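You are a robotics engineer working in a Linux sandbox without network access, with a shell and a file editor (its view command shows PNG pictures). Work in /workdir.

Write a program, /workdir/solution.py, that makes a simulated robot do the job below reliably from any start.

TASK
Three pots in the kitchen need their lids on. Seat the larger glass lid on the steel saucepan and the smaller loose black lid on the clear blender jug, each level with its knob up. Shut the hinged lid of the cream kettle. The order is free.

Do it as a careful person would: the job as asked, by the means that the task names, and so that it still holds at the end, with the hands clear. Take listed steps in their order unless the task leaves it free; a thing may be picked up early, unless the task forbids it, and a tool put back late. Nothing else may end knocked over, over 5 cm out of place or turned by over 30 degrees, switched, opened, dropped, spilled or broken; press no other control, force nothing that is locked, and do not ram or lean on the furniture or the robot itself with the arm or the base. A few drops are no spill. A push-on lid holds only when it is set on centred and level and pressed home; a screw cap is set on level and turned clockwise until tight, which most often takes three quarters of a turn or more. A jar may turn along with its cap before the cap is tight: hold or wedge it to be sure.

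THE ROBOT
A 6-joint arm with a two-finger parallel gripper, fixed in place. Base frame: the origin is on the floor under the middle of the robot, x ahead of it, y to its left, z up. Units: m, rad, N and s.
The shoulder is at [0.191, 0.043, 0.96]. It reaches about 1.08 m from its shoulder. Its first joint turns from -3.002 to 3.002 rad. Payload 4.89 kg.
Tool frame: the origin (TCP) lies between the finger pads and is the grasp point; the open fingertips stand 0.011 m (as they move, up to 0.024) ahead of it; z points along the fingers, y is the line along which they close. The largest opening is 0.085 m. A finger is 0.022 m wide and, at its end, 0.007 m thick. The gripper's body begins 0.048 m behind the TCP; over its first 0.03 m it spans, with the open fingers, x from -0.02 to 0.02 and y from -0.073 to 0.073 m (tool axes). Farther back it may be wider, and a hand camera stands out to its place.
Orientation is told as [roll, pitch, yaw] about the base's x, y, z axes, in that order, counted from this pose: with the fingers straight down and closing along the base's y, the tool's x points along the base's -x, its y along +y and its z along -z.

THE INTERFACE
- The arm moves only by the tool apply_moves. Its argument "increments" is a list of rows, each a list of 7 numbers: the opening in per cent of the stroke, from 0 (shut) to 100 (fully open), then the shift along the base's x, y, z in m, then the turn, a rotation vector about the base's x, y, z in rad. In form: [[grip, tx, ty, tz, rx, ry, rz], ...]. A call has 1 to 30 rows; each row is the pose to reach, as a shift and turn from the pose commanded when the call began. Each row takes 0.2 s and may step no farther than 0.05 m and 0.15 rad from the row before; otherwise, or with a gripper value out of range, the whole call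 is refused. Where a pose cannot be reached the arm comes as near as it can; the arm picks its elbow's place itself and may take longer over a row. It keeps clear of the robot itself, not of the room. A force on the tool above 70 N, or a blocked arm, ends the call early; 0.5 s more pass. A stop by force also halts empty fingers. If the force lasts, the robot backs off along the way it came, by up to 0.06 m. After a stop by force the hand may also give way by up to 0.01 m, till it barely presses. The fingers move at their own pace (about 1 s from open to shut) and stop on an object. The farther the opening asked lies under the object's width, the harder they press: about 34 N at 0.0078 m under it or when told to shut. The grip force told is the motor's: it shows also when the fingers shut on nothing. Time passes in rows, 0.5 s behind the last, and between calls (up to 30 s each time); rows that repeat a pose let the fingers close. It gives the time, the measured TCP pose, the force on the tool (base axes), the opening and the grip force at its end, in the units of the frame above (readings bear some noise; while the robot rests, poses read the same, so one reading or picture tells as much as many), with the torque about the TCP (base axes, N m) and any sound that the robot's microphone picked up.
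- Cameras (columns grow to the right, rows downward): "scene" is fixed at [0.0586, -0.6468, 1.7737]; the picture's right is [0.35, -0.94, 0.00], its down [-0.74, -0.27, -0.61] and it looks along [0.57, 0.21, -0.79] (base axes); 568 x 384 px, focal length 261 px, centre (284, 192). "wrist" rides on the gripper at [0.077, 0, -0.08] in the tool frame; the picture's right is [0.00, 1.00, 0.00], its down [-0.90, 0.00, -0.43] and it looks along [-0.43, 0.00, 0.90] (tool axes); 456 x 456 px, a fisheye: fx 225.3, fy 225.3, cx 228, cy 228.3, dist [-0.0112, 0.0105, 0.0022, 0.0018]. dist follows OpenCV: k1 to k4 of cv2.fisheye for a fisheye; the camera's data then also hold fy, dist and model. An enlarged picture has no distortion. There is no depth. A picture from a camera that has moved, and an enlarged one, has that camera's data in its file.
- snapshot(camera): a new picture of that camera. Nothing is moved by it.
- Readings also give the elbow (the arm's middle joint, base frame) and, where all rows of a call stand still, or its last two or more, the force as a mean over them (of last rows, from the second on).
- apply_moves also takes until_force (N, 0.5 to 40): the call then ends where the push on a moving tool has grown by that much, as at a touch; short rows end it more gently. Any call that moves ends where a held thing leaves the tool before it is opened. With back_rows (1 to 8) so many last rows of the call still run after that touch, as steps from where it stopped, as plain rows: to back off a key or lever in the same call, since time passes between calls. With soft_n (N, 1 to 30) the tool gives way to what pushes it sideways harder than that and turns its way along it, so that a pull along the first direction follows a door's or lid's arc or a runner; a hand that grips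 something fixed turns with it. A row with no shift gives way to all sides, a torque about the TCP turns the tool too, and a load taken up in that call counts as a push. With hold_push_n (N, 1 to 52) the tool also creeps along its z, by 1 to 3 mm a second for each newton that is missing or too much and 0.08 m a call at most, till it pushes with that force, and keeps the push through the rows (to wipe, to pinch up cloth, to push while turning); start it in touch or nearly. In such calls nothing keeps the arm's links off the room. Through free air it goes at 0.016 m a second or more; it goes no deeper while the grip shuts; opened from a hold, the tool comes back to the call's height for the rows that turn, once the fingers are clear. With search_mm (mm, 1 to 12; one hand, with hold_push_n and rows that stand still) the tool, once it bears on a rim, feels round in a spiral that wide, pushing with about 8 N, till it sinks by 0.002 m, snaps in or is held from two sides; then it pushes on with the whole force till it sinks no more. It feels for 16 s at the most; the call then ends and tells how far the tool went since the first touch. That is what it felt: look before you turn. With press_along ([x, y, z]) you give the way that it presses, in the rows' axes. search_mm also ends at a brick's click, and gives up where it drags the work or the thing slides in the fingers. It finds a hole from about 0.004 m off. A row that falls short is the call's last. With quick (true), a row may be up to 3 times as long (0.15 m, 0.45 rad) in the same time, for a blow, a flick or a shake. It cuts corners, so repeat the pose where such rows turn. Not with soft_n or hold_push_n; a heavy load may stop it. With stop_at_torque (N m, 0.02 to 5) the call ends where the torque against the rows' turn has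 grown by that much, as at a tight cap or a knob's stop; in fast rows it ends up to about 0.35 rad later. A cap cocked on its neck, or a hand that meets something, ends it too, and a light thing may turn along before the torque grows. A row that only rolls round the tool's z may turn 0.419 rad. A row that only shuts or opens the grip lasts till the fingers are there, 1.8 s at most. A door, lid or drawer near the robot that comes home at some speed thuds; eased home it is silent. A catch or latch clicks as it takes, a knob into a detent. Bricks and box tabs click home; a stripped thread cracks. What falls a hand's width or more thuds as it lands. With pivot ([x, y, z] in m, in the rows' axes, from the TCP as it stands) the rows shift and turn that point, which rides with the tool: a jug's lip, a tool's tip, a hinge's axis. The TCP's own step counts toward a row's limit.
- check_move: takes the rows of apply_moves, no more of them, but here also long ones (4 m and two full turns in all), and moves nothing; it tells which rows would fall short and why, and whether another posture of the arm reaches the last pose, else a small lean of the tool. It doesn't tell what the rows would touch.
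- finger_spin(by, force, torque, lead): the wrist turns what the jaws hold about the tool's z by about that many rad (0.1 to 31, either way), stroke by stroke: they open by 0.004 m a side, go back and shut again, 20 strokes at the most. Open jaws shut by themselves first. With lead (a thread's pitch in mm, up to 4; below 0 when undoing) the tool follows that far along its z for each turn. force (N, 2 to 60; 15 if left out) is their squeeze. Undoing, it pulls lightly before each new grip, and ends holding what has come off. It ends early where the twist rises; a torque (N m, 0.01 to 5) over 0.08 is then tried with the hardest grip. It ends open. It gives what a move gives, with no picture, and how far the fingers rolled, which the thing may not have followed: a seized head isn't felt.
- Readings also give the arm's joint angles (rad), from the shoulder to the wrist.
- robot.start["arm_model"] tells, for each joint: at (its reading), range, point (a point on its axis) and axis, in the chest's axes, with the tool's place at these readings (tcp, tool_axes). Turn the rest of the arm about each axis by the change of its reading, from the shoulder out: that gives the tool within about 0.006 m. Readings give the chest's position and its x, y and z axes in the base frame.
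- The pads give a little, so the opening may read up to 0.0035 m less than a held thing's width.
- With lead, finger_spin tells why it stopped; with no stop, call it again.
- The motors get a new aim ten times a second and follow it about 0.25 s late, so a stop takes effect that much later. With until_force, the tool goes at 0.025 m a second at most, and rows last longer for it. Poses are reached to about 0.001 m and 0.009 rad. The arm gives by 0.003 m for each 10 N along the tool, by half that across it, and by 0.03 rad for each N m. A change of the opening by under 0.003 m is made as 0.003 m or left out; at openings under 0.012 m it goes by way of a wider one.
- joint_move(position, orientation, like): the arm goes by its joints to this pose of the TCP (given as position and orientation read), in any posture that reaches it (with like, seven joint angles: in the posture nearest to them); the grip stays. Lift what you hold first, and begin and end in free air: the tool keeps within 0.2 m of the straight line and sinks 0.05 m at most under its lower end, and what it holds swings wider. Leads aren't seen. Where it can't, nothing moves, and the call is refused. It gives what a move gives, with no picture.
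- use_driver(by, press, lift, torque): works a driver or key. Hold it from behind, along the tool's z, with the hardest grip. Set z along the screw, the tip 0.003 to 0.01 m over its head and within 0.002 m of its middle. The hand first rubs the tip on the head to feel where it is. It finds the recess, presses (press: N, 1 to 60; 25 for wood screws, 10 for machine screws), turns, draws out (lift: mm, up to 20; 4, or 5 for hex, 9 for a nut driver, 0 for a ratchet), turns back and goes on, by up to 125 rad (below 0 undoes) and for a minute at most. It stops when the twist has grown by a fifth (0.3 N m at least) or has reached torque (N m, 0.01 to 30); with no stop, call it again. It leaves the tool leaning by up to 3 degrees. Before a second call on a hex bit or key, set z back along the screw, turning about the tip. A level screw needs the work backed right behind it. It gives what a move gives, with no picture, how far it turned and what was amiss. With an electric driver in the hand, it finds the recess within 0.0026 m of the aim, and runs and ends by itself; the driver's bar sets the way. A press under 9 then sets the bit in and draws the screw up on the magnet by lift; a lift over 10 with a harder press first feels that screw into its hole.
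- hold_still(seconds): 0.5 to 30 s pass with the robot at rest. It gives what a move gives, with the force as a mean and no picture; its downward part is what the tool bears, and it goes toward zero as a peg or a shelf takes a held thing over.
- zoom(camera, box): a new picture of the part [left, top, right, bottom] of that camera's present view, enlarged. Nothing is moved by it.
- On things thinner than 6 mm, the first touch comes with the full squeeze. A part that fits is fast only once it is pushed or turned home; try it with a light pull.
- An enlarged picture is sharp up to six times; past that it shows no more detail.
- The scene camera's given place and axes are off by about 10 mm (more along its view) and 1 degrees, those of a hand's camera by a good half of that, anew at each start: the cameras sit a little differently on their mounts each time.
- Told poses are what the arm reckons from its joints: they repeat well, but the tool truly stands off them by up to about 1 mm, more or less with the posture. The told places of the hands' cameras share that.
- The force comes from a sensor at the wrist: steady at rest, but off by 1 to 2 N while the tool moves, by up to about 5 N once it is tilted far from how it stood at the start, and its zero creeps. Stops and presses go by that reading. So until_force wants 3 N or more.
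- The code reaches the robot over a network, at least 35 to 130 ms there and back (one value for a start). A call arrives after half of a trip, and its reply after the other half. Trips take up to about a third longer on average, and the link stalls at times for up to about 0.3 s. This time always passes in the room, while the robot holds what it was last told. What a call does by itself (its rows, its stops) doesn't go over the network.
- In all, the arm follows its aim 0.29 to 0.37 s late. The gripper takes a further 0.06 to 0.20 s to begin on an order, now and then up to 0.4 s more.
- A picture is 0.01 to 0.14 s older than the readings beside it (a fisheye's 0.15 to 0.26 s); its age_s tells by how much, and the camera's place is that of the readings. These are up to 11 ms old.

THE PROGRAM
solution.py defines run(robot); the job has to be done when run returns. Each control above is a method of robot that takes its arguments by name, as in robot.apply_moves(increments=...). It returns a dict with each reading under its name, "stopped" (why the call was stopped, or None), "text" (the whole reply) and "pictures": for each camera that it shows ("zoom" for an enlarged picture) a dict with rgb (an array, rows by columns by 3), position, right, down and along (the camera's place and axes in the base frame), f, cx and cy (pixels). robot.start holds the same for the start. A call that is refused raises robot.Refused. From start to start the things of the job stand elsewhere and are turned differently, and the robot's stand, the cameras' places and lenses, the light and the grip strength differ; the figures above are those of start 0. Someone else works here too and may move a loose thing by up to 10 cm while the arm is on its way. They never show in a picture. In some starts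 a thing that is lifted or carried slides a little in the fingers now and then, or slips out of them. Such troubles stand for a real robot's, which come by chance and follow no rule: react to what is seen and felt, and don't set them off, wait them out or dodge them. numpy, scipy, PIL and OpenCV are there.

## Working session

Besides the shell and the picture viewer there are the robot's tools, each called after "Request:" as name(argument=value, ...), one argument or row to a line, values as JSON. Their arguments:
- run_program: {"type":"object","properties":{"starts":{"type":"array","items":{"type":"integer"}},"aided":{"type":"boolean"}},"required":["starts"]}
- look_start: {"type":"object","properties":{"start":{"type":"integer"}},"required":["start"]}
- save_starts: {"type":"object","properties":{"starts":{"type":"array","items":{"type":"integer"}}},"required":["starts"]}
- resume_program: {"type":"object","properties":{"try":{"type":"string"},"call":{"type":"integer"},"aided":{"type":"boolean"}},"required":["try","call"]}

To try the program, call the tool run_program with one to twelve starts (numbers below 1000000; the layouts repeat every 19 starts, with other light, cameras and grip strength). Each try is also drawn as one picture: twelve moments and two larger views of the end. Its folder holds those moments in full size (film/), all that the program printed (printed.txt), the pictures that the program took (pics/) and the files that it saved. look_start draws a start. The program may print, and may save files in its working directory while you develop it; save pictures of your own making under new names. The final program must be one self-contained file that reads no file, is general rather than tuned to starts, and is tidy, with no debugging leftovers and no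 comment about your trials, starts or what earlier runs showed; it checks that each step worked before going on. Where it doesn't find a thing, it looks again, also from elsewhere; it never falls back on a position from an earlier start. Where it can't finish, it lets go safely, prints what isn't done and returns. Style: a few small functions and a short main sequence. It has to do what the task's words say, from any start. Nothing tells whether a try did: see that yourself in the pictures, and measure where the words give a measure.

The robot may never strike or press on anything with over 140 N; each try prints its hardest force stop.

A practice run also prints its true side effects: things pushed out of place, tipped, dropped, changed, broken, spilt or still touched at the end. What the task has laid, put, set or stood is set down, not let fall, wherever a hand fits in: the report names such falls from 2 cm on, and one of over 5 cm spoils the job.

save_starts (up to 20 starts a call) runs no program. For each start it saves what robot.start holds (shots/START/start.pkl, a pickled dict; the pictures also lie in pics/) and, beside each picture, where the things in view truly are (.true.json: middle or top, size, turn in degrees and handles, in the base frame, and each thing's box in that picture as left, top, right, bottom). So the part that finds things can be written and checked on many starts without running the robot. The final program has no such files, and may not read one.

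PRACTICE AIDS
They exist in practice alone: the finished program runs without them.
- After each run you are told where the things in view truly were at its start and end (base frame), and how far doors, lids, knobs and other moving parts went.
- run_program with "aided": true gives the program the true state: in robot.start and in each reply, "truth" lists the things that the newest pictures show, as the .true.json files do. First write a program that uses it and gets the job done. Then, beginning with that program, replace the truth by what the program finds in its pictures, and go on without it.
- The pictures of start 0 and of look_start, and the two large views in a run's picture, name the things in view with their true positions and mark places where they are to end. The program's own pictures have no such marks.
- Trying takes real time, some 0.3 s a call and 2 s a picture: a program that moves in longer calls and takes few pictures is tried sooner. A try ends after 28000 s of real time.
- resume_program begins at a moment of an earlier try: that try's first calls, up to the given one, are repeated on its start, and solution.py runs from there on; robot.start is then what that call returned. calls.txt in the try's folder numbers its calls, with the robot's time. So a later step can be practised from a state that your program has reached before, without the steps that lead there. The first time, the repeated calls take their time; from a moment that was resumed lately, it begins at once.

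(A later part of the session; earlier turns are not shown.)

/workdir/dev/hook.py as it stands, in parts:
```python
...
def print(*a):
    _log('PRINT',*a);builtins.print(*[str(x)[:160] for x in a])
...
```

Request:
run_program(
  starts=[57,58,59,60,61,62,63,64,65,66],
)

```text
start 57: the program ran to its end; ended at 226 s after 157 calls; force stops 0; side effects: none; picture: runs/016_start57/film.png
truly, at the start (base frame, m): saucepan lid middle [0.46, -0.31, 0.929], turned -170.0 degrees; saucepan middle [0.844, -0.231, 1.014], turned 45.0 degrees; blender lid middle [0.622, -0.085, 0.919], turned -135.0 degrees; blender jug middle [0.784, 0.088, 1.003], turned -134.0 degrees; kettle lid middle [0.589, -0.54, 1.172], turned to 82.0 degrees (shut 0.0, open 82.0)
truly, at the end (base frame, m): saucepan lid middle [0.785, -0.29, 1.08], turned -169.0 degrees; saucepan middle [0.844, -0.231, 1.014], turned 45.0 degrees; blender lid middle [0.801, 0.106, 1.112], turned -130.0 degrees; blender jug middle [0.784, 0.088, 1.003], turned -134.0 degrees; kettle lid middle [0.625, -0.505, 1.115], turned to -0.0 degrees (shut 0.0, open 82.0); sandwich press plate middle [1.061, 0.028, 0.993], turned to -0.0 degrees (shut 0.0, open 100.0)
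truly, parts that move: kettle lid turns from 0 (shut) to 82 (open) degrees: 82 at the start, -0 to 82 on the way, -0 at the end; toaster lever slides from 0 (shut) to 76 (open) mm: -0 at the start, -0 to -0 on the way, -0 at the end; toaster browning dial turns from 0 (shut) to 250 (open) degrees: 100 at the start, 100 to 100 on the way, 100 at the end; kettle switch turns from 0 (shut) to 14 (open) degrees: 0 at the start, 0 to 0 on the way, 0 at the end; induction plate heat dial turns from 210 (shut) to 0 (open) degrees: 210 at the start, 210 to 210 on the way, 210 at the end; toaster cancel button slides from 0 (shut) to 2 (open) mm: -0 at the start, -0 to -0 on the way, -0 at the end; sandwich press switch turns from -7 (shut) to 7 (open) degrees: -7 at the start, -7 to -7 on the way, -7 at the end; sandwich press plate turns from 0 (shut) to 100 (open) degrees: -0 at the start, -0 to -0 on the way, -0 at the end
Setback: the glass lid slipped out of the fingers.

start 58: the program ran to its end; ended at 208 s after 152 calls; force stops 0; side effects: none; picture: runs/016_start58/film.png
truly, at the start (base frame, m): saucepan lid middle [0.417, -0.305, 0.929], turned 162.0 degrees; saucepan middle [0.725, -0.268, 1.014], turned 143.0 degrees; blender lid middle [0.622, -0.085, 0.919], turned -135.0 degrees; blender jug middle [0.803, 0.081, 1.003], turned 45.0 degrees; kettle lid middle [0.589, -0.54, 1.172], turned to 82.0 degrees (shut 0.0, open 82.0); toaster lever middle [0.402, -0.657, 1.026], slid to -0.0 (shut 0.0, open 0.076); microwave door middle [0.037, -0.749, 1.041], turned to 0.0 degrees (shut 0.0, open 100.0); toaster browning dial middle [0.304, -0.601, 0.938], turned to 100.0 degrees (shut 0.0, open 250.0); bowl middle [0.274,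 -0.444, 0.931], turned -135.0 degrees; slice of bread middle [0.507, -0.748, 1.457]; toaster middle [0.424, -0.679, 0.995], turned -135.0 degrees; orange middle [0.381, -0.875, 1.486]
truly, at the end (base frame, m): saucepan lid middle [0.791, -0.318, 1.081], turned 162.0 degrees; saucepan middle [0.725, -0.268, 1.014], turned 143.0 degrees; blender lid middle [0.784, 0.064, 1.112], turned -135.0 degrees; blender jug middle [0.803, 0.081, 1.003], turned 45.0 degrees; kettle lid middle [0.625, -0.505, 1.115], turned to -0.0 degrees (shut 0.0, open 82.0); sandwich press plate middle [1.061, 0.028, 0.993], turned to -0.0 degrees (shut 0.0, open 100.0)
truly, parts that move: kettle lid turns from 0 (shut) to 82 (open) degrees: 82 at the start, -0 to 82 on the way, -0 at the end; toaster lever slides from 0 (shut) to 76 (open) mm: -0 at the start, -0 to -0 on the way, -0 at the end; microwave door turns from 0 (shut) to 100 (open) degrees: 0 at the start, 0 to 0 on the way, 0 at the end; toaster browning dial turns from 0 (shut) to 250 (open) degrees: 100 at the start, 100 to 100 on the way, 100 at the end; kettle switch turns from 0 (shut) to 14 (open) degrees: 0 at the start, 0 to 0 on the way, 0 at the end; induction plate heat dial turns from 210 (shut) to 0 (open) degrees: 210 at the start, 210 to 210 on the way, 210 at the end; toaster cancel button slides from 0 (shut) to 2 (open) mm: -0 at the start, -0 to -0 on the way, -0 at the end; sandwich press switch turns from -7 (shut) to 7 (open) degrees: -7 at the start, -7 to -7 on the way, -7 at the end
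Setback: the glass lid is no longer where it was.

start 59: the program ran to its end; ended at 206 s after 148 calls; force stops 0; side effects: none; picture: runs/016_start59/film.png
truly, at the start (base frame, m): saucepan lid middle [0.379, -0.327, 0.929], turned 79.0 degrees; saucepan middle [0.773, -0.231, 1.014], turned 45.0 degrees; blender lid middle [0.53, -0.08, 0.919], turned -131.0 degrees; blender jug middle [0.696, 0.088, 1.003], turned -126.0 degrees; kettle lid middle [0.519, -0.54, 1.172], turned to 82.0 degrees (shut 0.0, open 82.0); bowl middle [0.204, -0.444, 0.931], turned -135.0 degrees; toaster lever middle [0.332, -0.657, 1.026], slid to -0.0 (shut 0.0, open 0.076); toaster browning dial middle [0.233, -0.601, 0.938], turned to 100.0 degrees (shut 0.0, open 250.0); slice of bread middle [0.436, -0.748, 1.457]; slice of bread middle [0.535, -0.649, 1.457]; toaster middle [0.354, -0.679, 0.995], turned -135.0 degrees; kettle switch middle [0.448, -0.473, 0.938], turned to 0.0 degrees (shut 0.0, open 14.0)
truly, at the end (base frame, m): saucepan lid middle [0.714, -0.29, 1.08], turned 76.0 degrees; saucepan middle [0.773, -0.231, 1.014], turned 45.0 degrees; blender lid middle [0.709, 0.107, 1.112], turned -131.0 degrees; blender jug middle [0.696, 0.088, 1.003], turned -126.0 degrees; kettle lid middle [0.554, -0.505, 1.115], turned to -0.0 degrees (shut 0.0, open 82.0)
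truly, parts that move: kettle lid turns from 0 (shut) to 82 (open) degrees: 82 at the start, -0 to 82 on the way, -0 at the end; toaster lever slides from 0 (shut) to 76 (open) mm: -0 at the start, -0 to -0 on the way, -0 at the end; toaster browning dial turns from 0 (shut) to 250 (open) degrees: 100 at the start, 100 to 100 on the way, 100 at the end; kettle switch turns from 0 (shut) to 14 (open) degrees: 0 at the start, 0 to 0 on the way, 0 at the end; toaster cancel button slides from 0 (shut) to 2 (open) mm: -0 at the start, -0 to -0 on the way, -0 at the end; induction plate heat dial turns from 210 (shut) to 0 (open) degrees: 210 at the start, 210 to 210 on the way, 210 at the end; sandwich press switch turns from -7 (shut) to 7 (open) degrees: -7 at the start, -7 to -7 on the way, -7 at the end; sandwich press plate turns from 0 (shut) to 100 (open) degrees: -0 at the start, -0 to -0 on the way, -0 at the end
Setback: the glass lid is no longer where it was.

start 60: the program ran to its end; ended at 207 s after 152 calls; force stops 0; side effects: none; picture: runs/016_start60/film.png
truly, at the start (base frame, m): saucepan lid middle [0.426, -0.378, 0.929], turned -9.0 degrees; saucepan middle [0.809, -0.323, 1.014], turned 62.0 degrees; blender lid middle [0.636, -0.103, 0.919], turned 46.0 degrees; blender jug middle [0.803, 0.011, 1.003], turned 45.0 degrees; kettle lid middle [0.589, -0.611, 1.172], turned to 82.0 degrees (shut 0.0, open 82.0)
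truly, at the end (base frame, m): saucepan lid middle [0.77, -0.398, 1.08], turned -9.0 degrees; saucepan middle [0.809, -0.323, 1.014], turned 62.0 degrees; blender lid middle [0.784, -0.006, 1.112], turned 31.0 degrees; blender jug middle [0.803, 0.011, 1.003], turned 45.0 degrees; kettle lid middle [0.625, -0.575, 1.115], turned to -0.0 degrees (shut 0.0, open 82.0); sandwich press plate middle [1.061, -0.043, 0.993], turned to -0.0 degrees (shut 0.0, open 100.0)
truly, parts that move: kettle lid turns from 0 (shut) to 82 (open) degrees: 82 at the start, -0 to 82 on the way, -0 at the end; induction plate heat dial turns from 210 (shut) to 0 (open) degrees: 210 at the start, 210 to 210 on the way, 210 at the end; kettle switch turns from 0 (shut) to 14 (open) degrees: 0 at the start, 0 to 0 on the way, 0 at the end; toaster lever slides from 0 (shut) to 76 (open) mm: -0 at the start, -0 to -0 on the way, -0 at the end; toaster cancel button slides from 0 (shut) to 2 (open) mm: -0 at the start, -0 to -0 on the way, -0 at the end; toaster browning dial turns from 0 (shut) to 250 (open) degrees: 100 at the start, 100 to 100 on the way, 100 at the end; sandwich press switch turns from -7 (shut) to 7 (open) degrees: -7 at the start, -7 to -7 on the way, -7 at the end; sandwich press plate turns from 0 (shut) to 100 (open) degrees: -0 at the start, -0 to -0 on the way, -0 at the end
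Setback: the black lid is no longer where it was.

start 61: the program ran to its end; ended at 182 s after 127 calls; force stops 0; side effects: none; picture: runs/016_start61/film.png
truly, at the start (base frame, m): saucepan lid middle [0.441, -0.327, 0.929], turned -105.0 degrees; saucepan middle [0.737, -0.256, 1.014], turned 126.0 degrees; blender lid middle [0.622, -0.085, 0.919], turned -135.0 degrees; blender jug middle [0.824, 0.113, 1.003], turned 52.0 degrees; kettle lid middle [0.589, -0.54, 1.172], turned to 82.0 degrees (shut 0.0, open 82.0); induction plate heat dial middle [0.631, -0.178, 0.937], turned to 210.0 degrees (shut 210.0, open 0.0)
truly, at the end (base frame, m): saucepan lid middle [0.785, -0.324, 1.08], turned -105.0 degrees; saucepan middle [0.737, -0.256, 1.014], turned 126.0 degrees; blender lid middle [0.809, 0.093, 1.112], turned -128.0 degrees; blender jug middle [0.824, 0.113, 1.003], turned 52.0 degrees; kettle lid middle [0.625, -0.505, 1.115], turned to -0.0 degrees (shut 0.0, open 82.0); sandwich press plate middle [1.061, 0.028, 0.993], turned to -0.0 degrees (shut 0.0, open 100.0)
truly, parts that move: kettle lid turns from 0 (shut) to 82 (open) degrees: 82 at the start, -0 to 82 on the way, -0 at the end; induction plate heat dial turns from 210 (shut) to 0 (open) degrees: 210 at the start, 210 to 210 on the way, 210 at the end; toaster cancel button slides from 0 (shut) to 2 (open) mm: -0 at the start, -0 to -0 on the way, -0 at the end; toaster lever slides from 0 (shut) to 76 (open) mm: -0 at the start, -0 to -0 on the way, -0 at the end; toaster browning dial turns from 0 (shut) to 250 (open) degrees: 100 at the start, 100 to 100 on the way, 100 at the end; kettle switch turns from 0 (shut) to 14 (open) degrees: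 0 at the start, 0 to 0 on the way, 0 at the end; sandwich press switch turns from -7 (shut) to 7 (open) degrees: -7 at the start, -7 to -7 on the way, -7 at the end; sandwich press plate turns from 0 (shut) to 100 (open) degrees: -0 at the start, -0 to -0 on the way, -0 at the end

start 62: the program ran to its end; ended at 174 s after 126 calls; force stops 0; side effects: none; picture: runs/016_start62/film.png
truly, at the start (base frame, m): saucepan lid middle [0.428, -0.306, 0.929], turned -28.0 degrees; saucepan middle [0.844, -0.231, 1.014], turned 45.0 degrees; blender lid middle [0.622, -0.085, 0.919], turned -135.0 degrees; blender jug middle [0.803, 0.081, 1.003], turned 45.0 degrees; kettle lid middle [0.589, -0.54, 1.172], turned to 82.0 degrees (shut 0.0, open 82.0)
truly, at the end (base frame, m): saucepan lid middle [0.784, -0.289, 1.081], turned -28.0 degrees; saucepan middle [0.844, -0.231, 1.014], turned 45.0 degrees; blender lid middle [0.783, 0.063, 1.112], turned -135.0 degrees; blender jug middle [0.803, 0.081, 1.003], turned 45.0 degrees; kettle lid middle [0.625, -0.505, 1.115], turned to -0.0 degrees (shut 0.0, open 82.0); sandwich press plate middle [1.061, 0.028, 0.993], turned to -0.0 degrees (shut 0.0, open 100.0)
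truly, parts that move: kettle lid turns from 0 (shut) to 82 (open) degrees: 82 at the start, -0 to 82 on the way, -0 at the end; toaster lever slides from 0 (shut) to 76 (open) mm: -0 at the start, -0 to -0 on the way, -0 at the end; toaster browning dial turns from 0 (shut) to 250 (open) degrees: 100 at the start, 100 to 100 on the way, 100 at the end; kettle switch turns from 0 (shut) to 14 (open) degrees: 0 at the start, 0 to 0 on the way, 0 at the end; induction plate heat dial turns from 210 (shut) to 0 (open) degrees: 210 at the start, 210 to 210 on the way, 210 at the end; toaster cancel button slides from 0 (shut) to 2 (open) mm: -0 at the start, -0 to -0 on the way, -0 at the end; sandwich press switch turns from -7 (shut) to 7 (open) degrees: -7 at the start, -7 to -7 on the way, -7 at the end; sandwich press plate turns from 0 (shut) to 100 (open) degrees: -0 at the start, -0 to -0 on the way, -0 at the end

start 63: the program ran to its end; ended at 184 s after 126 calls; force stops 0; side effects: none; picture: runs/016_start63/film.png
truly, at the start (base frame, m): saucepan lid middle [0.526, -0.305, 0.929], turned -56.0 degrees; saucepan middle [0.877, -0.222, 1.014], turned -147.0 degrees; blender lid middle [0.658, -0.049, 0.919], turned -135.0 degrees; blender jug middle [0.836, 0.152, 1.003], turned 41.0 degrees; kettle lid middle [0.625, -0.505, 1.172], turned to 82.0 degrees (shut 0.0, open 82.0)
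truly, at the end (base frame, m): saucepan lid middle [0.947, -0.178, 1.08], turned -55.0 degrees; saucepan middle [0.877, -0.222, 1.014], turned -147.0 degrees; blender lid middle [0.816, 0.135, 1.112], turned -135.0 degrees; blender jug middle [0.836, 0.152, 1.003], turned 41.0 degrees; kettle lid middle [0.66, -0.469, 1.115], turned to -0.0 degrees (shut 0.0, open 82.0)
truly, parts that move: kettle lid turns from 0 (shut) to 82 (open) degrees: 82 at the start, -0 to 82 on the way, -0 at the end; toaster lever slides from 0 (shut) to 76 (open) mm: -0 at the start, -0 to -0 on the way, -0 at the end; toaster browning dial turns from 0 (shut) to 250 (open) degrees: 100 at the start, 100 to 100 on the way, 100 at the end; kettle switch turns from 0 (shut) to 14 (open) degrees: 0 at the start, 0 to 0 on the way, 0 at the end; induction plate heat dial turns from 210 (shut) to 0 (open) degrees: 210 at the start, 210 to 210 on the way, 210 at the end; toaster cancel button slides from 0 (shut) to 2 (open) mm: -0 at the start, -0 to -0 on the way, -0 at the end; sandwich press switch turns from -7 (shut) to 7 (open) degrees: -7 at the start, -7 to -7 on the way, -7 at the end; sandwich press plate turns from 0 (shut) to 100 (open) degrees: -0 at the start, -0 to -0 on the way, -0 at the end

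start 64: the program ran to its end; ended at 185 s after 127 calls; force stops 0; side effects: none; picture: runs/016_start64/film.png
truly, at the start (base frame, m): saucepan lid middle [0.395, -0.278, 0.929], turned 31.0 degrees; saucepan middle [0.765, -0.222, 1.014], turned 41.0 degrees; blender lid middle [0.611, 0.004, 0.919], turned -139.0 degrees; blender jug middle [0.767, 0.117, 1.003], turned 45.0 degrees; kettle lid middle [0.554, -0.505, 1.172], turned to 82.0 degrees (shut 0.0, open 82.0); induction plate heat dial middle [0.595, -0.142, 0.937], turned to 210.0 degrees (shut 210.0, open 0.0)
truly, at the end (base frame, m): saucepan lid middle [0.702, -0.276, 1.08], turned 31.0 degrees; saucepan middle [0.765, -0.222, 1.014], turned 41.0 degrees; blender lid middle [0.748, 0.097, 1.112], turned -140.0 degrees; blender jug middle [0.767, 0.117, 1.003], turned 45.0 degrees; kettle lid middle [0.589, -0.469, 1.115], turned to -0.0 degrees (shut 0.0, open 82.0); sandwich press plate middle [1.026, 0.063, 0.993], turned to -0.0 degrees (shut 0.0, open 100.0)
truly, parts that move: kettle lid turns from 0 (shut) to 82 (open) degrees: 82 at the start, -0 to 82 on the way, -0 at the end; induction plate heat dial turns from 210 (shut) to 0 (open) degrees: 210 at the start, 210 to 210 on the way, 210 at the end; toaster lever slides from 0 (shut) to 76 (open) mm: -0 at the start, -0 to -0 on the way, -0 at the end; toaster cancel button slides from 0 (shut) to 2 (open) mm: -0 at the start, -0 to -0 on the way, -0 at the end; kettle switch turns from 0 (shut) to 14 (open) degrees: 0 at the start, 0 to 0 on the way, 0 at the end; toaster browning dial turns from 0 (shut) to 250 (open) degrees: 100 at the start, 100 to 100 on the way, 100 at the end; sandwich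 press plate turns from 0 (shut) to 100 (open) degrees: -0 at the start, -0 to -0 on the way, -0 at the end; sandwich press switch turns from -7 (shut) to 7 (open) degrees: -7 at the start, -7 to -7 on the way, -7 at the end

start 65: the program ran to its end; ended at 183 s after 127 calls; force stops 0; side effects: none; picture: runs/016_start65/film.png
truly, at the start (base frame, m): saucepan lid middle [0.403, -0.29, 0.929], turned -52.0 degrees; saucepan middle [0.72, -0.283, 1.014], turned 148.0 degrees; blender lid middle [0.587, -0.12, 0.919], turned -135.0 degrees; blender jug middle [0.767, 0.046, 1.003], turned 45.0 degrees; kettle lid middle [0.554, -0.575, 1.172], turned to 82.0 degrees (shut 0.0, open 82.0); induction plate heat dial middle [0.595, -0.213, 0.937], turned to 210.0 degrees (shut 210.0, open 0.0)
truly, at the end (base frame, m): saucepan lid middle [0.791, -0.326, 1.08], turned -52.0 degrees; saucepan middle [0.72, -0.283, 1.014], turned 148.0 degrees; blender lid middle [0.747, 0.027, 1.112], turned -135.0 degrees; blender jug middle [0.767, 0.046, 1.003], turned 45.0 degrees; kettle lid middle [0.589, -0.54, 1.115], turned to -0.0 degrees (shut 0.0, open 82.0); sandwich press plate middle [1.026, -0.008, 0.993], turned to -0.0 degrees (shut 0.0, open 100.0)
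truly, parts that move: kettle lid turns from 0 (shut) to 82 (open) degrees: 82 at the start, -0 to 82 on the way, -0 at the end; induction plate heat dial turns from 210 (shut) to 0 (open) degrees: 210 at the start, 210 to 210 on the way, 210 at the end; kettle switch turns from 0 (shut) to 14 (open) degrees: 0 at the start, 0 to 0 on the way, 0 at the end; toaster lever slides from 0 (shut) to 76 (open) mm: -0 at the start, -0 to -0 on the way, -0 at the end; toaster browning dial turns from 0 (shut) to 250 (open) degrees: 100 at the start, 100 to 100 on the way, 100 at the end; toaster cancel button slides from 0 (shut) to 2 (open) mm: -0 at the start, -0 to -0 on the way, -0 at the end; sandwich press plate turns from 0 (shut) to 100 (open) degrees: -0 at the start, -0 to -0 on the way, -0 at the end; cutlery drawer slides from 0 (shut) to 368 (open) mm: 0 at the start, 0 to 0 on the way, 0 at the end

start 66: the program ran to its end; ended at 181 s after 126 calls; force stops 0; side effects: none; picture: runs/016_start66/film.png
truly, at the start (base frame, m): saucepan lid middle [0.429, -0.392, 0.929], turned 123.0 degrees; saucepan middle [0.76, -0.304, 1.014], turned -136.0 degrees; blender lid middle [0.587, -0.12, 0.919], turned -135.0 degrees; blender jug middle [0.767, 0.046, 1.003], turned 45.0 degrees; kettle lid middle [0.554, -0.575, 1.172], turned to 82.0 degrees (shut 0.0, open 82.0)
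truly, at the end (base frame, m): saucepan lid middle [0.819, -0.245, 1.08], turned 124.0 degrees; saucepan middle [0.76, -0.303, 1.014], turned -136.0 degrees; blender lid middle [0.749, 0.027, 1.112], turned -135.0 degrees; blender jug middle [0.767, 0.046, 1.003], turned 45.0 degrees; kettle lid middle [0.589, -0.54, 1.115], turned to -0.0 degrees (shut 0.0, open 82.0); sandwich press plate middle [1.026, -0.008, 0.993], turned to -0.0 degrees (shut 0.0, open 100.0)
truly, parts that move: kettle lid turns from 0 (shut) to 82 (open) degrees: 82 at the start, -0 to 82 on the way, -0 at the end; toaster cancel button slides from 0 (shut) to 2 (open) mm: -0 at the start, -0 to -0 on the way, -0 at the end; kettle switch turns from 0 (shut) to 14 (open) degrees: 0 at the start, 0 to 0 on the way, 0 at the end; toaster lever slides from 0 (shut) to 76 (open) mm: -0 at the start, -0 to -0 on the way, -0 at the end; toaster browning dial turns from 0 (shut) to 250 (open) degrees: 100 at the start, 100 to 100 on the way, 100 at the end; induction plate heat dial turns from 210 (shut) to 0 (open) degrees: 210 at the start, 210 to 210 on the way, 210 at the end; sandwich press switch turns from -7 (shut) to 7 (open) degrees: -7 at the start, -7 to -7 on the way, -7 at the end; sandwich press plate turns from 0 (shut) to 100 (open) degrees: -0 at the start, -0 to -0 on the way, -0 at the end
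```

```bash
cd /workdir; cat > dev/off.py <<'E'
import sys,numpy as np
for l in sys.stdin:
    s,gx,gy,px,py,pa,bx,by,jx,jy,ja=map(float,l.split())
    d=lambda a:np.array([np.cos(np.radians(a)),np.sin(np.radians(a))])
    print(int(s),'glass off %.1f mm'%(1e3*np.linalg.norm([gx-px,gy-py]+.083*d(pa))),'black off %.1f mm'%(1e3*np.linalg.norm([bx-jx,by-jy]+.026*d(ja))))
E
python dev/off.py <<'E'
57 .785 -.29 .844 -.231 45 .801 .106 .784 .088 -134
58 .791 -.318 .725 -.268 143 .784 .064 .803 .081 45
59 .714 -.29 .773 -.231 45 .709 .107 .696 .088 -126
60 .77 -.398 .809 -.323 62 .784 -.006 .803 .011 45
61 .785 -.324 .737 -.256 126 .809 .093 .824 .113 52
62 .784 -.289 .844 -.231 45 .783 .063 .803 .081 45
63 .947 -.178 .877 -.222 -147 .816 .135 .836 .152 41
64 .702 -.276 .765 -.222 41 .748 .097 .767 .117 45
65 .791 -.326 .72 -.283 148 .747 .027 .767 .046 45
66 .819 -.245 .76 -.303 -136 .749 .027 .767 .046 45
E
```

```text
57 glass off 0.4 mm black off 1.3 mm
58 glass off 0.3 mm black off 1.5 mm
59 glass off 0.4 mm black off 3.1 mm
60 glass off 1.7 mm black off 1.5 mm
61 glass off 1.2 mm black off 1.1 mm
62 glass off 1.5 mm black off 1.7 mm
63 glass off 1.3 mm black off 0.4 mm
64 glass off 0.6 mm black off 1.7 mm
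65 glass off 1.2 mm black off 1.7 mm
66 glass off 0.8 mm black off 0.7 mm
```

View /workdir/runs/016_start57/film.png

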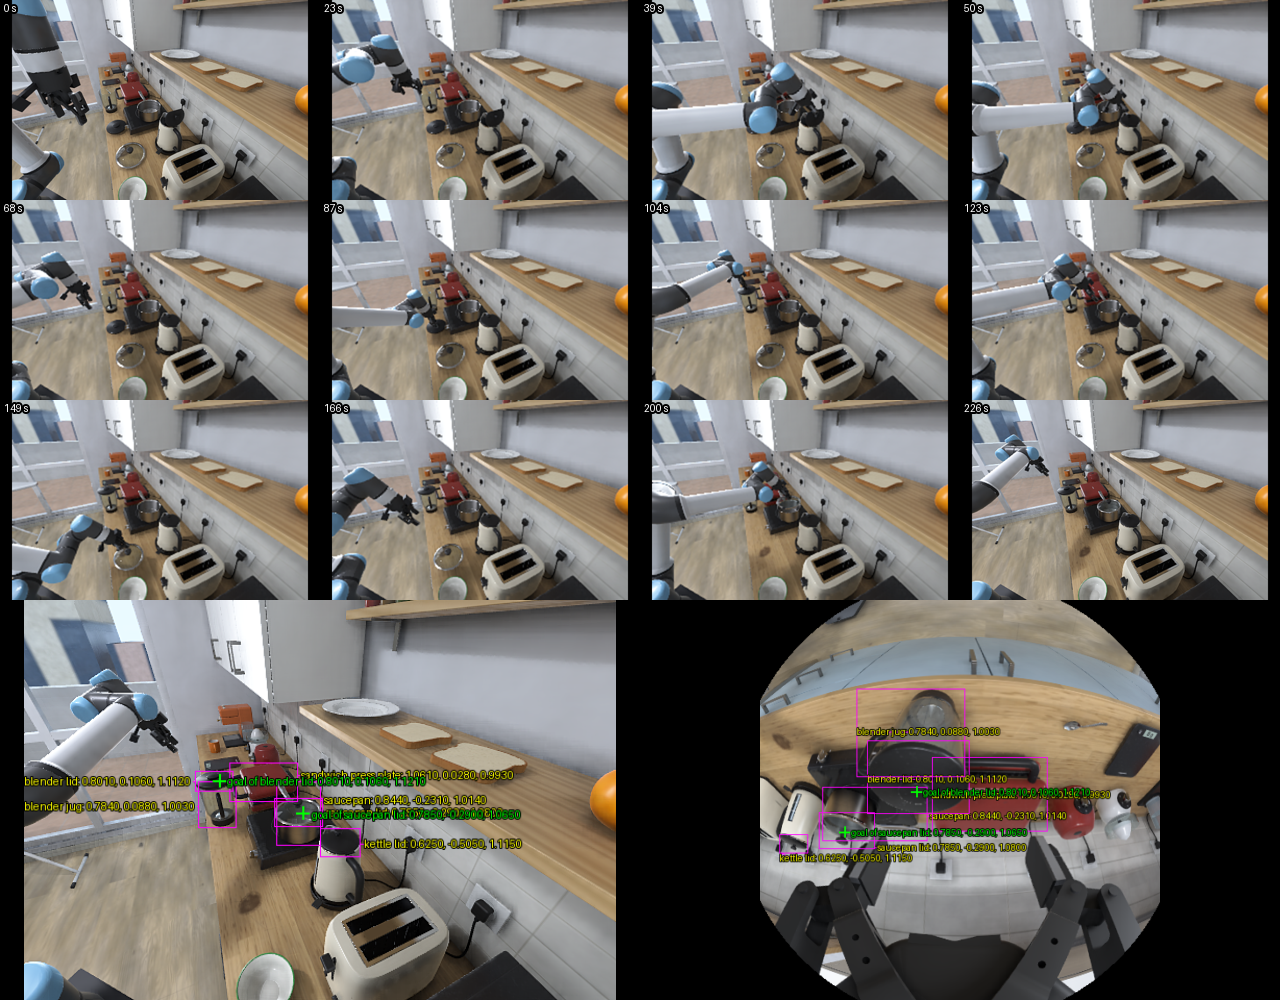

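```bash
cd /workdir && md5sum solution.py dev/final_v2.py && wc -l solution.py && grep -n -i -E "truth|open\(|pickle|imwrite|\.save\(|start [0-9]" solution.py; cat dev/off.py
```

```text
03f5fcd18027c8bb9ff982710353db40  solution.py
03f5fcd18027c8bb9ff982710353db40  dev/final_v2.py
952 solution.py
import sys,numpy as np
for l in sys.stdin:
    s,gx,gy,px,py,pa,bx,by,jx,jy,ja=map(float,l.split())
    d=lambda a:np.array([np.cos(np.radians(a)),np.sin(np.radians(a))])
    print(int(s),'glass off %.1f mm'%(1e3*np.linalg.norm([gx-px,gy-py]+.083*d(pa))),'black off %.1f mm'%(1e3*np.linalg.norm([bx-jx,by-jy]+.026*d(ja))))
```

Request:
run_program(
  starts=[67,68,69,70,71,72,73,74,75],
)

```text
start 67: the program ran to its end; ended at 183 s after 127 calls; force stops 0; side effects: none; picture: runs/017_start67/film.png
truly, at the start (base frame, m): saucepan lid middle [0.391, -0.268, 0.929], turned -73.0 degrees; saucepan middle [0.702, -0.221, 1.014], turned 143.0 degrees; blender lid middle [0.587, -0.049, 0.919], turned -135.0 degrees; blender jug middle [0.759, 0.16, 1.003], turned 39.0 degrees; kettle lid middle [0.554, -0.505, 1.172], turned to 82.0 degrees (shut 0.0, open 82.0); toaster lever middle [0.367, -0.622, 1.026], slid to -0.0 (shut 0.0, open 0.076); slice of bread middle [0.471, -0.712, 1.457]; bowl middle [0.239, -0.409, 0.931], turned -135.0 degrees; slice of bread middle [0.571, -0.613, 1.457]; toaster browning dial middle [0.268, -0.565, 0.938], turned to 100.0 degrees (shut 0.0, open 250.0)
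truly, at the end (base frame, m): saucepan lid middle [0.768, -0.271, 1.081], turned -74.0 degrees; saucepan middle [0.702, -0.221, 1.014], turned 143.0 degrees; blender lid middle [0.737, 0.144, 1.112], turned -135.0 degrees; blender jug middle [0.759, 0.16, 1.003], turned 39.0 degrees; kettle lid middle [0.589, -0.47, 1.115], turned to -0.0 degrees (shut 0.0, open 82.0)
truly, parts that move: kettle lid turns from 0 (shut) to 82 (open) degrees: 82 at the start, -0 to 82 on the way, -0 at the end; toaster lever slides from 0 (shut) to 76 (open) mm: -0 at the start, -0 to -0 on the way, -0 at the end; toaster browning dial turns from 0 (shut) to 250 (open) degrees: 100 at the start, 100 to 100 on the way, 100 at the end; kettle switch turns from 0 (shut) to 14 (open) degrees: 0 at the start, 0 to 0 on the way, 0 at the end; induction plate heat dial turns from 210 (shut) to 0 (open) degrees: 210 at the start, 210 to 210 on the way, 210 at the end; toaster cancel button slides from 0 (shut) to 2 (open) mm: -0 at the start, -0 to -0 on the way, -0 at the end; sandwich press switch turns from -7 (shut) to 7 (open) degrees: -7 at the start, -7 to -7 on the way, -7 at the end; sandwich press plate turns from 0 (shut) to 100 (open) degrees: -0 at the start, -0 to -0 on the way, -0 at the end

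start 68: the program ran to its end; ended at 180 s after 126 calls; force stops 0; side effects: none; picture: runs/017_start68/film.png
truly, at the start (base frame, m): saucepan lid middle [0.432, -0.365, 0.929], turned 97.0 degrees; saucepan middle [0.808, -0.266, 1.014], turned 45.0 degrees; blender lid middle [0.587, -0.12, 0.919], turned -135.0 degrees; blender jug middle [0.738, 0.041, 1.003], turned 45.0 degrees; kettle lid middle [0.554, -0.575, 1.172], turned to 82.0 degrees (shut 0.0, open 82.0); induction plate heat dial middle [0.595, -0.213, 0.937], turned to 210.0 degrees (shut 210.0, open 0.0)
truly, at the end (base frame, m): saucepan lid middle [0.75, -0.325, 1.08], turned 95.0 degrees; saucepan middle [0.808, -0.266, 1.014], turned 45.0 degrees; blender lid middle [0.72, 0.022, 1.112], turned -135.0 degrees; blender jug middle [0.738, 0.041, 1.003], turned 45.0 degrees; kettle lid middle [0.589, -0.54, 1.115], turned to -0.0 degrees (shut 0.0, open 82.0); sandwich press switch middle [0.868, -0.005, 0.928], turned to -7.0 degrees (shut -7.0, open 7.0)
truly, parts that move: kettle lid turns from 0 (shut) to 82 (open) degrees: 82 at the start, -0 to 82 on the way, -0 at the end; induction plate heat dial turns from 210 (shut) to 0 (open) degrees: 210 at the start, 210 to 210 on the way, 210 at the end; toaster cancel button slides from 0 (shut) to 2 (open) mm: -0 at the start, -0 to -0 on the way, -0 at the end; kettle switch turns from 0 (shut) to 14 (open) degrees: 0 at the start, 0 to 0 on the way, 0 at the end; toaster lever slides from 0 (shut) to 76 (open) mm: -0 at the start, -0 to -0 on the way, -0 at the end; toaster browning dial turns from 0 (shut) to 250 (open) degrees: 100 at the start, 100 to 100 on the way, 100 at the end; sandwich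 press switch turns from -7 (shut) to 7 (open) degrees: -7 at the start, -7 to -7 on the way, -7 at the end; sandwich press plate turns from 0 (shut) to 100 (open) degrees: -0 at the start, -0 to -0 on the way, -0 at the end

start 69: the program ran to its end; ended at 211 s after 151 calls; force stops 0; side effects: none; picture: runs/017_start69/film.png
truly, at the start (base frame, m): saucepan lid middle [0.407, -0.253, 0.929], turned -132.0 degrees; saucepan middle [0.782, -0.243, 1.014], turned 48.0 degrees; blender lid middle [0.587, -0.049, 0.919], turned -135.0 degrees; blender jug middle [0.767, 0.117, 1.003], turned 45.0 degrees; kettle lid middle [0.554, -0.505, 1.172], turned to 82.0 degrees (shut 0.0, open 82.0); induction plate heat dial middle [0.595, -0.142, 0.937], turned to 210.0 degrees (shut 210.0, open 0.0)
truly, at the end (base frame, m): saucepan lid middle [0.726, -0.306, 1.08], turned -130.0 degrees; saucepan middle [0.782, -0.243, 1.014], turned 48.0 degrees; blender lid middle [0.748, 0.1, 1.112], turned -149.0 degrees; blender jug middle [0.767, 0.117, 1.003], turned 45.0 degrees; kettle lid middle [0.589, -0.469, 1.115], turned to -0.0 degrees (shut 0.0, open 82.0); sandwich press plate middle [1.026, 0.063, 0.993], turned to -0.0 degrees (shut 0.0, open 100.0)
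truly, parts that move: kettle lid turns from 0 (shut) to 82 (open) degrees: 82 at the start, -0 to 82 on the way, -0 at the end; induction plate heat dial turns from 210 (shut) to 0 (open) degrees: 210 at the start, 210 to 210 on the way, 210 at the end; toaster lever slides from 0 (shut) to 76 (open) mm: -0 at the start, -0 to -0 on the way, -0 at the end; kettle switch turns from 0 (shut) to 14 (open) degrees: 0 at the start, 0 to 0 on the way, 0 at the end; toaster browning dial turns from 0 (shut) to 250 (open) degrees: 100 at the start, 100 to 100 on the way, 100 at the end; toaster cancel button slides from 0 (shut) to 2 (open) mm: -0 at the start, -0 to -0 on the way, -0 at the end; sandwich press switch turns from -7 (shut) to 7 (open) degrees: -7 at the start, -7 to -7 on the way, -7 at the end; sandwich press plate turns from 0 (shut) to 100 (open) degrees: -0 at the start, -0 to -0 on the way, -0 at the end
Setback: the black lid is no longer where it was.

start 70: the program ran to its end; ended at 209 s after 152 calls; force stops 0; side effects: none; picture: runs/017_start70/film.png
truly, at the start (base frame, m): saucepan lid middle [0.434, -0.288, 0.929], turned 27.0 degrees; saucepan middle [0.75, -0.264, 1.014], turned 128.0 degrees; blender lid middle [0.622, -0.085, 0.919], turned -135.0 degrees; blender jug middle [0.784, 0.108, 1.003], turned 54.0 degrees; kettle lid middle [0.589, -0.54, 1.172], turned to 82.0 degrees (shut 0.0, open 82.0)
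truly, at the end (base frame, m): saucepan lid middle [0.802, -0.328, 1.08], turned 27.0 degrees; saucepan middle [0.75, -0.264, 1.014], turned 128.0 degrees; blender lid middle [0.769, 0.089, 1.112], turned -150.0 degrees; blender jug middle [0.784, 0.108, 1.003], turned 54.0 degrees; kettle lid middle [0.625, -0.505, 1.115], turned to -0.0 degrees (shut 0.0, open 82.0)
truly, parts that move: kettle lid turns from 0 (shut) to 82 (open) degrees: 82 at the start, -0 to 82 on the way, -0 at the end; toaster cancel button slides from 0 (shut) to 2 (open) mm: -0 at the start, -0 to -0 on the way, -0 at the end; toaster lever slides from 0 (shut) to 76 (open) mm: -0 at the start, -0 to -0 on the way, -0 at the end; toaster browning dial turns from 0 (shut) to 250 (open) degrees: 100 at the start, 100 to 100 on the way, 100 at the end; kettle switch turns from 0 (shut) to 14 (open) degrees: 0 at the start, 0 to 0 on the way, 0 at the end; induction plate heat dial turns from 210 (shut) to 0 (open) degrees: 210 at the start, 210 to 210 on the way, 210 at the end; sandwich press switch turns from -7 (shut) to 7 (open) degrees: -7 at the start, -7 to -7 on the way, -7 at the end; sandwich press plate turns from 0 (shut) to 100 (open) degrees: -0 at the start, -0 to -0 on the way, -0 at the end
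Setback: the black lid is no longer where it was.

start 71: the program ran to its end; ended at 210 s after 148 calls; force stops 0; side effects: none; picture: runs/017_start71/film.png
truly, at the start (base frame, m): saucepan lid middle [0.417, -0.294, 0.929], turned 63.0 degrees; saucepan middle [0.799, -0.247, 1.014], turned -121.0 degrees; blender lid middle [0.565, -0.112, 0.919], turned 146.0 degrees; blender jug middle [0.803, 0.081, 1.003], turned 45.0 degrees; kettle lid middle [0.589, -0.54, 1.172], turned to 82.0 degrees (shut 0.0, open 82.0)
truly, at the end (base frame, m): saucepan lid middle [0.841, -0.174, 1.08], turned 63.0 degrees; saucepan middle [0.799, -0.247, 1.014], turned -121.0 degrees; blender lid middle [0.784, 0.062, 1.112], turned 146.0 degrees; blender jug middle [0.803, 0.081, 1.003], turned 45.0 degrees; kettle lid middle [0.625, -0.505, 1.115], turned to -0.0 degrees (shut 0.0, open 82.0); sandwich press plate middle [1.061, 0.028, 0.993], turned to -0.0 degrees (shut 0.0, open 100.0)
truly, parts that move: kettle lid turns from 0 (shut) to 82 (open) degrees: 82 at the start, -0 to 82 on the way, -0 at the end; toaster lever slides from 0 (shut) to 76 (open) mm: -0 at the start, -0 to -0 on the way, -0 at the end; toaster browning dial turns from 0 (shut) to 250 (open) degrees: 100 at the start, 100 to 100 on the way, 100 at the end; kettle switch turns from 0 (shut) to 14 (open) degrees: 0 at the start, 0 to 0 on the way, 0 at the end; induction plate heat dial turns from 210 (shut) to 0 (open) degrees: 210 at the start, 210 to 210 on the way, 210 at the end; toaster cancel button slides from 0 (shut) to 2 (open) mm: -0 at the start, -0 to -0 on the way, -0 at the end; sandwich press switch turns from -7 (shut) to 7 (open) degrees: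 -7 at the start, -7 to -7 on the way, -7 at the end; sandwich press plate turns from 0 (shut) to 100 (open) degrees: -0 at the start, -0 to -0 on the way, -0 at the end
Setback: the glass lid is no longer where it was.

start 72: the program ran to its end; ended at 183 s after 126 calls; force stops 0; side effects: none; picture: runs/017_start72/film.png
truly, at the start (base frame, m): saucepan lid middle [0.45, -0.323, 0.929], turned 91.0 degrees; saucepan middle [0.844, -0.231, 1.014], turned 45.0 degrees; blender lid middle [0.622, -0.085, 0.919], turned -135.0 degrees; blender jug middle [0.859, 0.186, 1.003], turned 49.0 degrees; kettle lid middle [0.589, -0.54, 1.172], turned to 82.0 degrees (shut 0.0, open 82.0)
truly, at the end (base frame, m): saucepan lid middle [0.784, -0.29, 1.081], turned 90.0 degrees; saucepan middle [0.844, -0.231, 1.014], turned 45.0 degrees; blender lid middle [0.841, 0.167, 1.112], turned -135.0 degrees; blender jug middle [0.859, 0.186, 1.003], turned 49.0 degrees; kettle lid middle [0.625, -0.505, 1.115], turned to -0.0 degrees (shut 0.0, open 82.0); teaspoon middle [1.073, 0.369, 0.907], turned -125.0 degrees
truly, parts that move: kettle lid turns from 0 (shut) to 82 (open) degrees: 82 at the start, -0 to 82 on the way, -0 at the end; toaster cancel button slides from 0 (shut) to 2 (open) mm: -0 at the start, -0 to -0 on the way, -0 at the end; toaster lever slides from 0 (shut) to 76 (open) mm: -0 at the start, -0 to -0 on the way, -0 at the end; toaster browning dial turns from 0 (shut) to 250 (open) degrees: 100 at the start, 100 to 100 on the way, 100 at the end; kettle switch turns from 0 (shut) to 14 (open) degrees: 0 at the start, 0 to 0 on the way, 0 at the end; induction plate heat dial turns from 210 (shut) to 0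 (open) degrees: 210 at the start, 210 to 210 on the way, 210 at the end; sandwich press plate turns from 0 (shut) to 100 (open) degrees: -0 at the start, -0 to -0 on the way, -0 at the end; sandwich press switch turns from -7 (shut) to 7 (open) degrees: -7 at the start, -7 to -7 on the way, -7 at the end

start 73: the program ran to its end; ended at 172 s after 127 calls; force stops 0; side effects: none; picture: runs/017_start73/film.png
truly, at the start (base frame, m): saucepan lid middle [0.458, -0.308, 0.929], turned -6.0 degrees; saucepan middle [0.844, -0.231, 1.014], turned 45.0 degrees; blender lid middle [0.653, -0.024, 0.919], turned -45.0 degrees; blender jug middle [0.803, 0.081, 1.003], turned 45.0 degrees; kettle lid middle [0.589, -0.54, 1.172], turned to 82.0 degrees (shut 0.0, open 82.0)
truly, at the end (base frame, m): saucepan lid middle [0.784, -0.289, 1.08], turned -2.0 degrees; saucepan middle [0.844, -0.231, 1.014], turned 45.0 degrees; blender lid middle [0.783, 0.063, 1.112], turned -45.0 degrees; blender jug middle [0.803, 0.081, 1.003], turned 45.0 degrees; kettle lid middle [0.625, -0.505, 1.115], turned to -0.0 degrees (shut 0.0, open 82.0); sandwich press plate middle [1.061, 0.028, 0.993], turned to -0.0 degrees (shut 0.0, open 100.0)
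truly, parts that move: kettle lid turns from 0 (shut) to 82 (open) degrees: 82 at the start, -0 to 82 on the way, -0 at the end; toaster cancel button slides from 0 (shut) to 2 (open) mm: -0 at the start, -0 to -0 on the way, -0 at the end; toaster lever slides from 0 (shut) to 76 (open) mm: -0 at the start, -0 to -0 on the way, -0 at the end; toaster browning dial turns from 0 (shut) to 250 (open) degrees: 100 at the start, 100 to 100 on the way, 100 at the end; kettle switch turns from 0 (shut) to 14 (open) degrees: 0 at the start, 0 to 0 on the way, 0 at the end; induction plate heat dial turns from 210 (shut) to 0 (open) degrees: 210 at the start, 210 to 210 on the way, 210 at the end; sandwich press switch turns from -7 (shut) to 7 (open) degrees: -7 at the start, -7 to -7 on the way, -7 at the end; sandwich press plate turns from 0 (shut) to 100 (open) degrees: -0 at the start, -0 to -0 on the way, -0 at the end

start 74: the program ran to its end; ended at 169 s after 126 calls; force stops 0; side effects: none; picture: runs/017_start74/film.png
truly, at the start (base frame, m): saucepan lid middle [0.417, -0.252, 0.929], turned -147.0 degrees; saucepan middle [0.742, -0.213, 1.014], turned -131.0 degrees; blender lid middle [0.587, -0.049, 0.919], turned -135.0 degrees; blender jug middle [0.767, 0.117, 1.003], turned 45.0 degrees; kettle lid middle [0.554, -0.505, 1.172], turned to 82.0 degrees (shut 0.0, open 82.0); induction plate heat dial middle [0.595, -0.142, 0.937], turned to 210.0 degrees (shut 210.0, open 0.0)
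truly, at the end (base frame, m): saucepan lid middle [0.797, -0.151, 1.08], turned -147.0 degrees; saucepan middle [0.742, -0.213, 1.014], turned -131.0 degrees; blender lid middle [0.748, 0.099, 1.112], turned -135.0 degrees; blender jug middle [0.767, 0.117, 1.003], turned 45.0 degrees; kettle lid middle [0.589, -0.469, 1.115], turned to -0.0 degrees (shut 0.0, open 82.0); sandwich press plate middle [1.026, 0.063, 0.993], turned to -0.0 degrees (shut 0.0, open 100.0)
truly, parts that move: kettle lid turns from 0 (shut) to 82 (open) degrees: 82 at the start, -0 to 82 on the way, -0 at the end; induction plate heat dial turns from 210 (shut) to 0 (open) degrees: 210 at the start, 210 to 210 on the way, 210 at the end; toaster lever slides from 0 (shut) to 76 (open) mm: -0 at the start, -0 to -0 on the way, -0 at the end; kettle switch turns from 0 (shut) to 14 (open) degrees: 0 at the start, 0 to 0 on the way, 0 at the end; toaster browning dial turns from 0 (shut) to 250 (open) degrees: 100 at the start, 100 to 100 on the way, 100 at the end; toaster cancel button slides from 0 (shut) to 2 (open) mm: -0 at the start, -0 to -0 on the way, -0 at the end; sandwich press switch turns from -7 (shut) to 7 (open) degrees: -7 at the start, -7 to -7 on the way, -7 at the end; sandwich press plate turns from 0 (shut) to 100 (open) degrees: -0 at the start, -0 to -0 on the way, -0 at the end

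start 75: the program ran to its end; ended at 176 s after 126 calls; force stops 0; side effects: none; picture: runs/017_start75/film.png
truly, at the start (base frame, m): saucepan lid middle [0.41, -0.307, 0.929], turned 21.0 degrees; saucepan middle [0.765, -0.308, 1.014], turned -110.0 degrees; blender lid middle [0.587, -0.12, 0.919], turned -135.0 degrees; blender jug middle [0.767, 0.046, 1.003], turned 45.0 degrees; kettle lid middle [0.554, -0.575, 1.172], turned to 82.0 degrees (shut 0.0, open 82.0); bowl middle [0.239, -0.479, 0.931], turned -135.0 degrees; kettle switch middle [0.484, -0.508, 0.938], turned to 0.0 degrees (shut 0.0, open 14.0); toaster lever middle [0.367, -0.692, 1.026], slid to -0.0 (shut 0.0, open 0.076); slice of bread middle [0.571, -0.684, 1.457]
truly, at the end (base frame, m): saucepan lid middle [0.793, -0.229, 1.081], turned 21.0 degrees; saucepan middle [0.765, -0.308, 1.014], turned -110.0 degrees; blender lid middle [0.748, 0.027, 1.112], turned -135.0 degrees; blender jug middle [0.767, 0.046, 1.003], turned 45.0 degrees; kettle lid middle [0.589, -0.54, 1.115], turned to -0.0 degrees (shut 0.0, open 82.0); sandwich press plate middle [1.026, -0.008, 0.993], turned to -0.0 degrees (shut 0.0, open 100.0)
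truly, parts that move: kettle lid turns from 0 (shut) to 82 (open) degrees: 82 at the start, -0 to 82 on the way, -0 at the end; kettle switch turns from 0 (shut) to 14 (open) degrees: 0 at the start, 0 to 0 on the way, 0 at the end; toaster lever slides from 0 (shut) to 76 (open) mm: -0 at the start, -0 to -0 on the way, -0 at the end; toaster browning dial turns from 0 (shut) to 250 (open) degrees: 100 at the start, 100 to 100 on the way, 100 at the end; induction plate heat dial turns from 210 (shut) to 0 (open) degrees: 210 at the start, 210 to 210 on the way, 210 at the end; toaster cancel button slides from 0 (shut) to 2 (open) mm: -0 at the start, -0 to -0 on the way, -0 at the end; sandwich press switch turns from -7 (shut) to 7 (open) degrees: -7 at the start, -7 to -7 on the way, -7 at the end; sandwich press plate turns from 0 (shut) to 100 (open) degrees: -0 at the start, -0 to -0 on the way, -0 at the end
```

```bash
cd /workdir && python dev/off.py <<'E'
67 0.768 -0.271 0.702 -0.221 143 0.737 0.144 0.759 0.16 39
68 0.75 -0.325 0.808 -0.266 45 0.72 0.022 0.738 0.041 45
69 0.726 -0.306 0.782 -0.243 48 0.748 0.1 0.767 0.117 45
70 0.802 -0.328 0.75 -0.264 128 0.769 0.089 0.784 0.108 54
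71 0.841 -0.174 0.799 -0.247 -121 0.784 0.062 0.803 0.081 45
72 0.784 -0.29 0.844 -0.231 45 0.841 0.167 0.859 0.186 49
73 0.784 -0.289 0.844 -0.231 45 0.783 0.063 0.803 0.081 45
74 0.797 -0.151 0.742 -0.213 -131 0.748 0.099 0.767 0.117 45
75 0.793 -0.229 0.765 -0.308 -110 0.748 0.027 0.767 0.046 45
E
for d in runs/016_start* runs/017_start*; do echo "$d: $(tr '\n' '|' < $d/printed.txt)"; done; grep -h -i -E "stopp|until|touch" runs/017_start69/calls.txt | head -20; ls runs/017_start69 runs/017_start69/film
```

```text
67 glass off 0.3 mm black off 1.8 mm
68 glass off 0.8 mm black off 0.7 mm
69 glass off 1.4 mm black off 1.5 mm
70 glass off 1.7 mm black off 2.1 mm
71 glass off 2.0 mm black off 0.9 mm
72 glass off 1.3 mm black off 1.1 mm
73 glass off 1.5 mm black off 1.7 mm
74 glass off 0.8 mm black off 0.7 mm
75 glass off 1.1 mm black off 0.9 mm
runs/016_start57: Setback: the glass lid slipped out of the fingers.|
runs/016_start58: Setback: the glass lid is no longer where it was.|
runs/016_start59: Setback: the glass lid is no longer where it was.|
runs/016_start60: Setback: the black lid is no longer where it was.|
runs/016_start61: 
runs/016_start62: 
runs/016_start63: 
runs/016_start64: 
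runs/016_start65: 
runs/016_start66: 
runs/017_start67: 
runs/017_start68: 
runs/017_start69: Setback: the black lid is no longer where it was.|
runs/017_start70: Setback: the black lid is no longer where it was.|
runs/017_start71: Setback: the glass lid is no longer where it was.|
runs/017_start72: 
runs/017_start73: 
runs/017_start74: 
runs/017_start75: 
runs/017_start69:
calls.txt
film
film.png
pics
printed.txt
solution.py

runs/017_start69/film:
00_0s.png
01_22s.png
02_33s.png
03_50s.png
04_67s.png
05_86s.png
06_96s.png
07_114s.png
08_138s.png
09_164s.png
10_183s.png
11_211s.png
```

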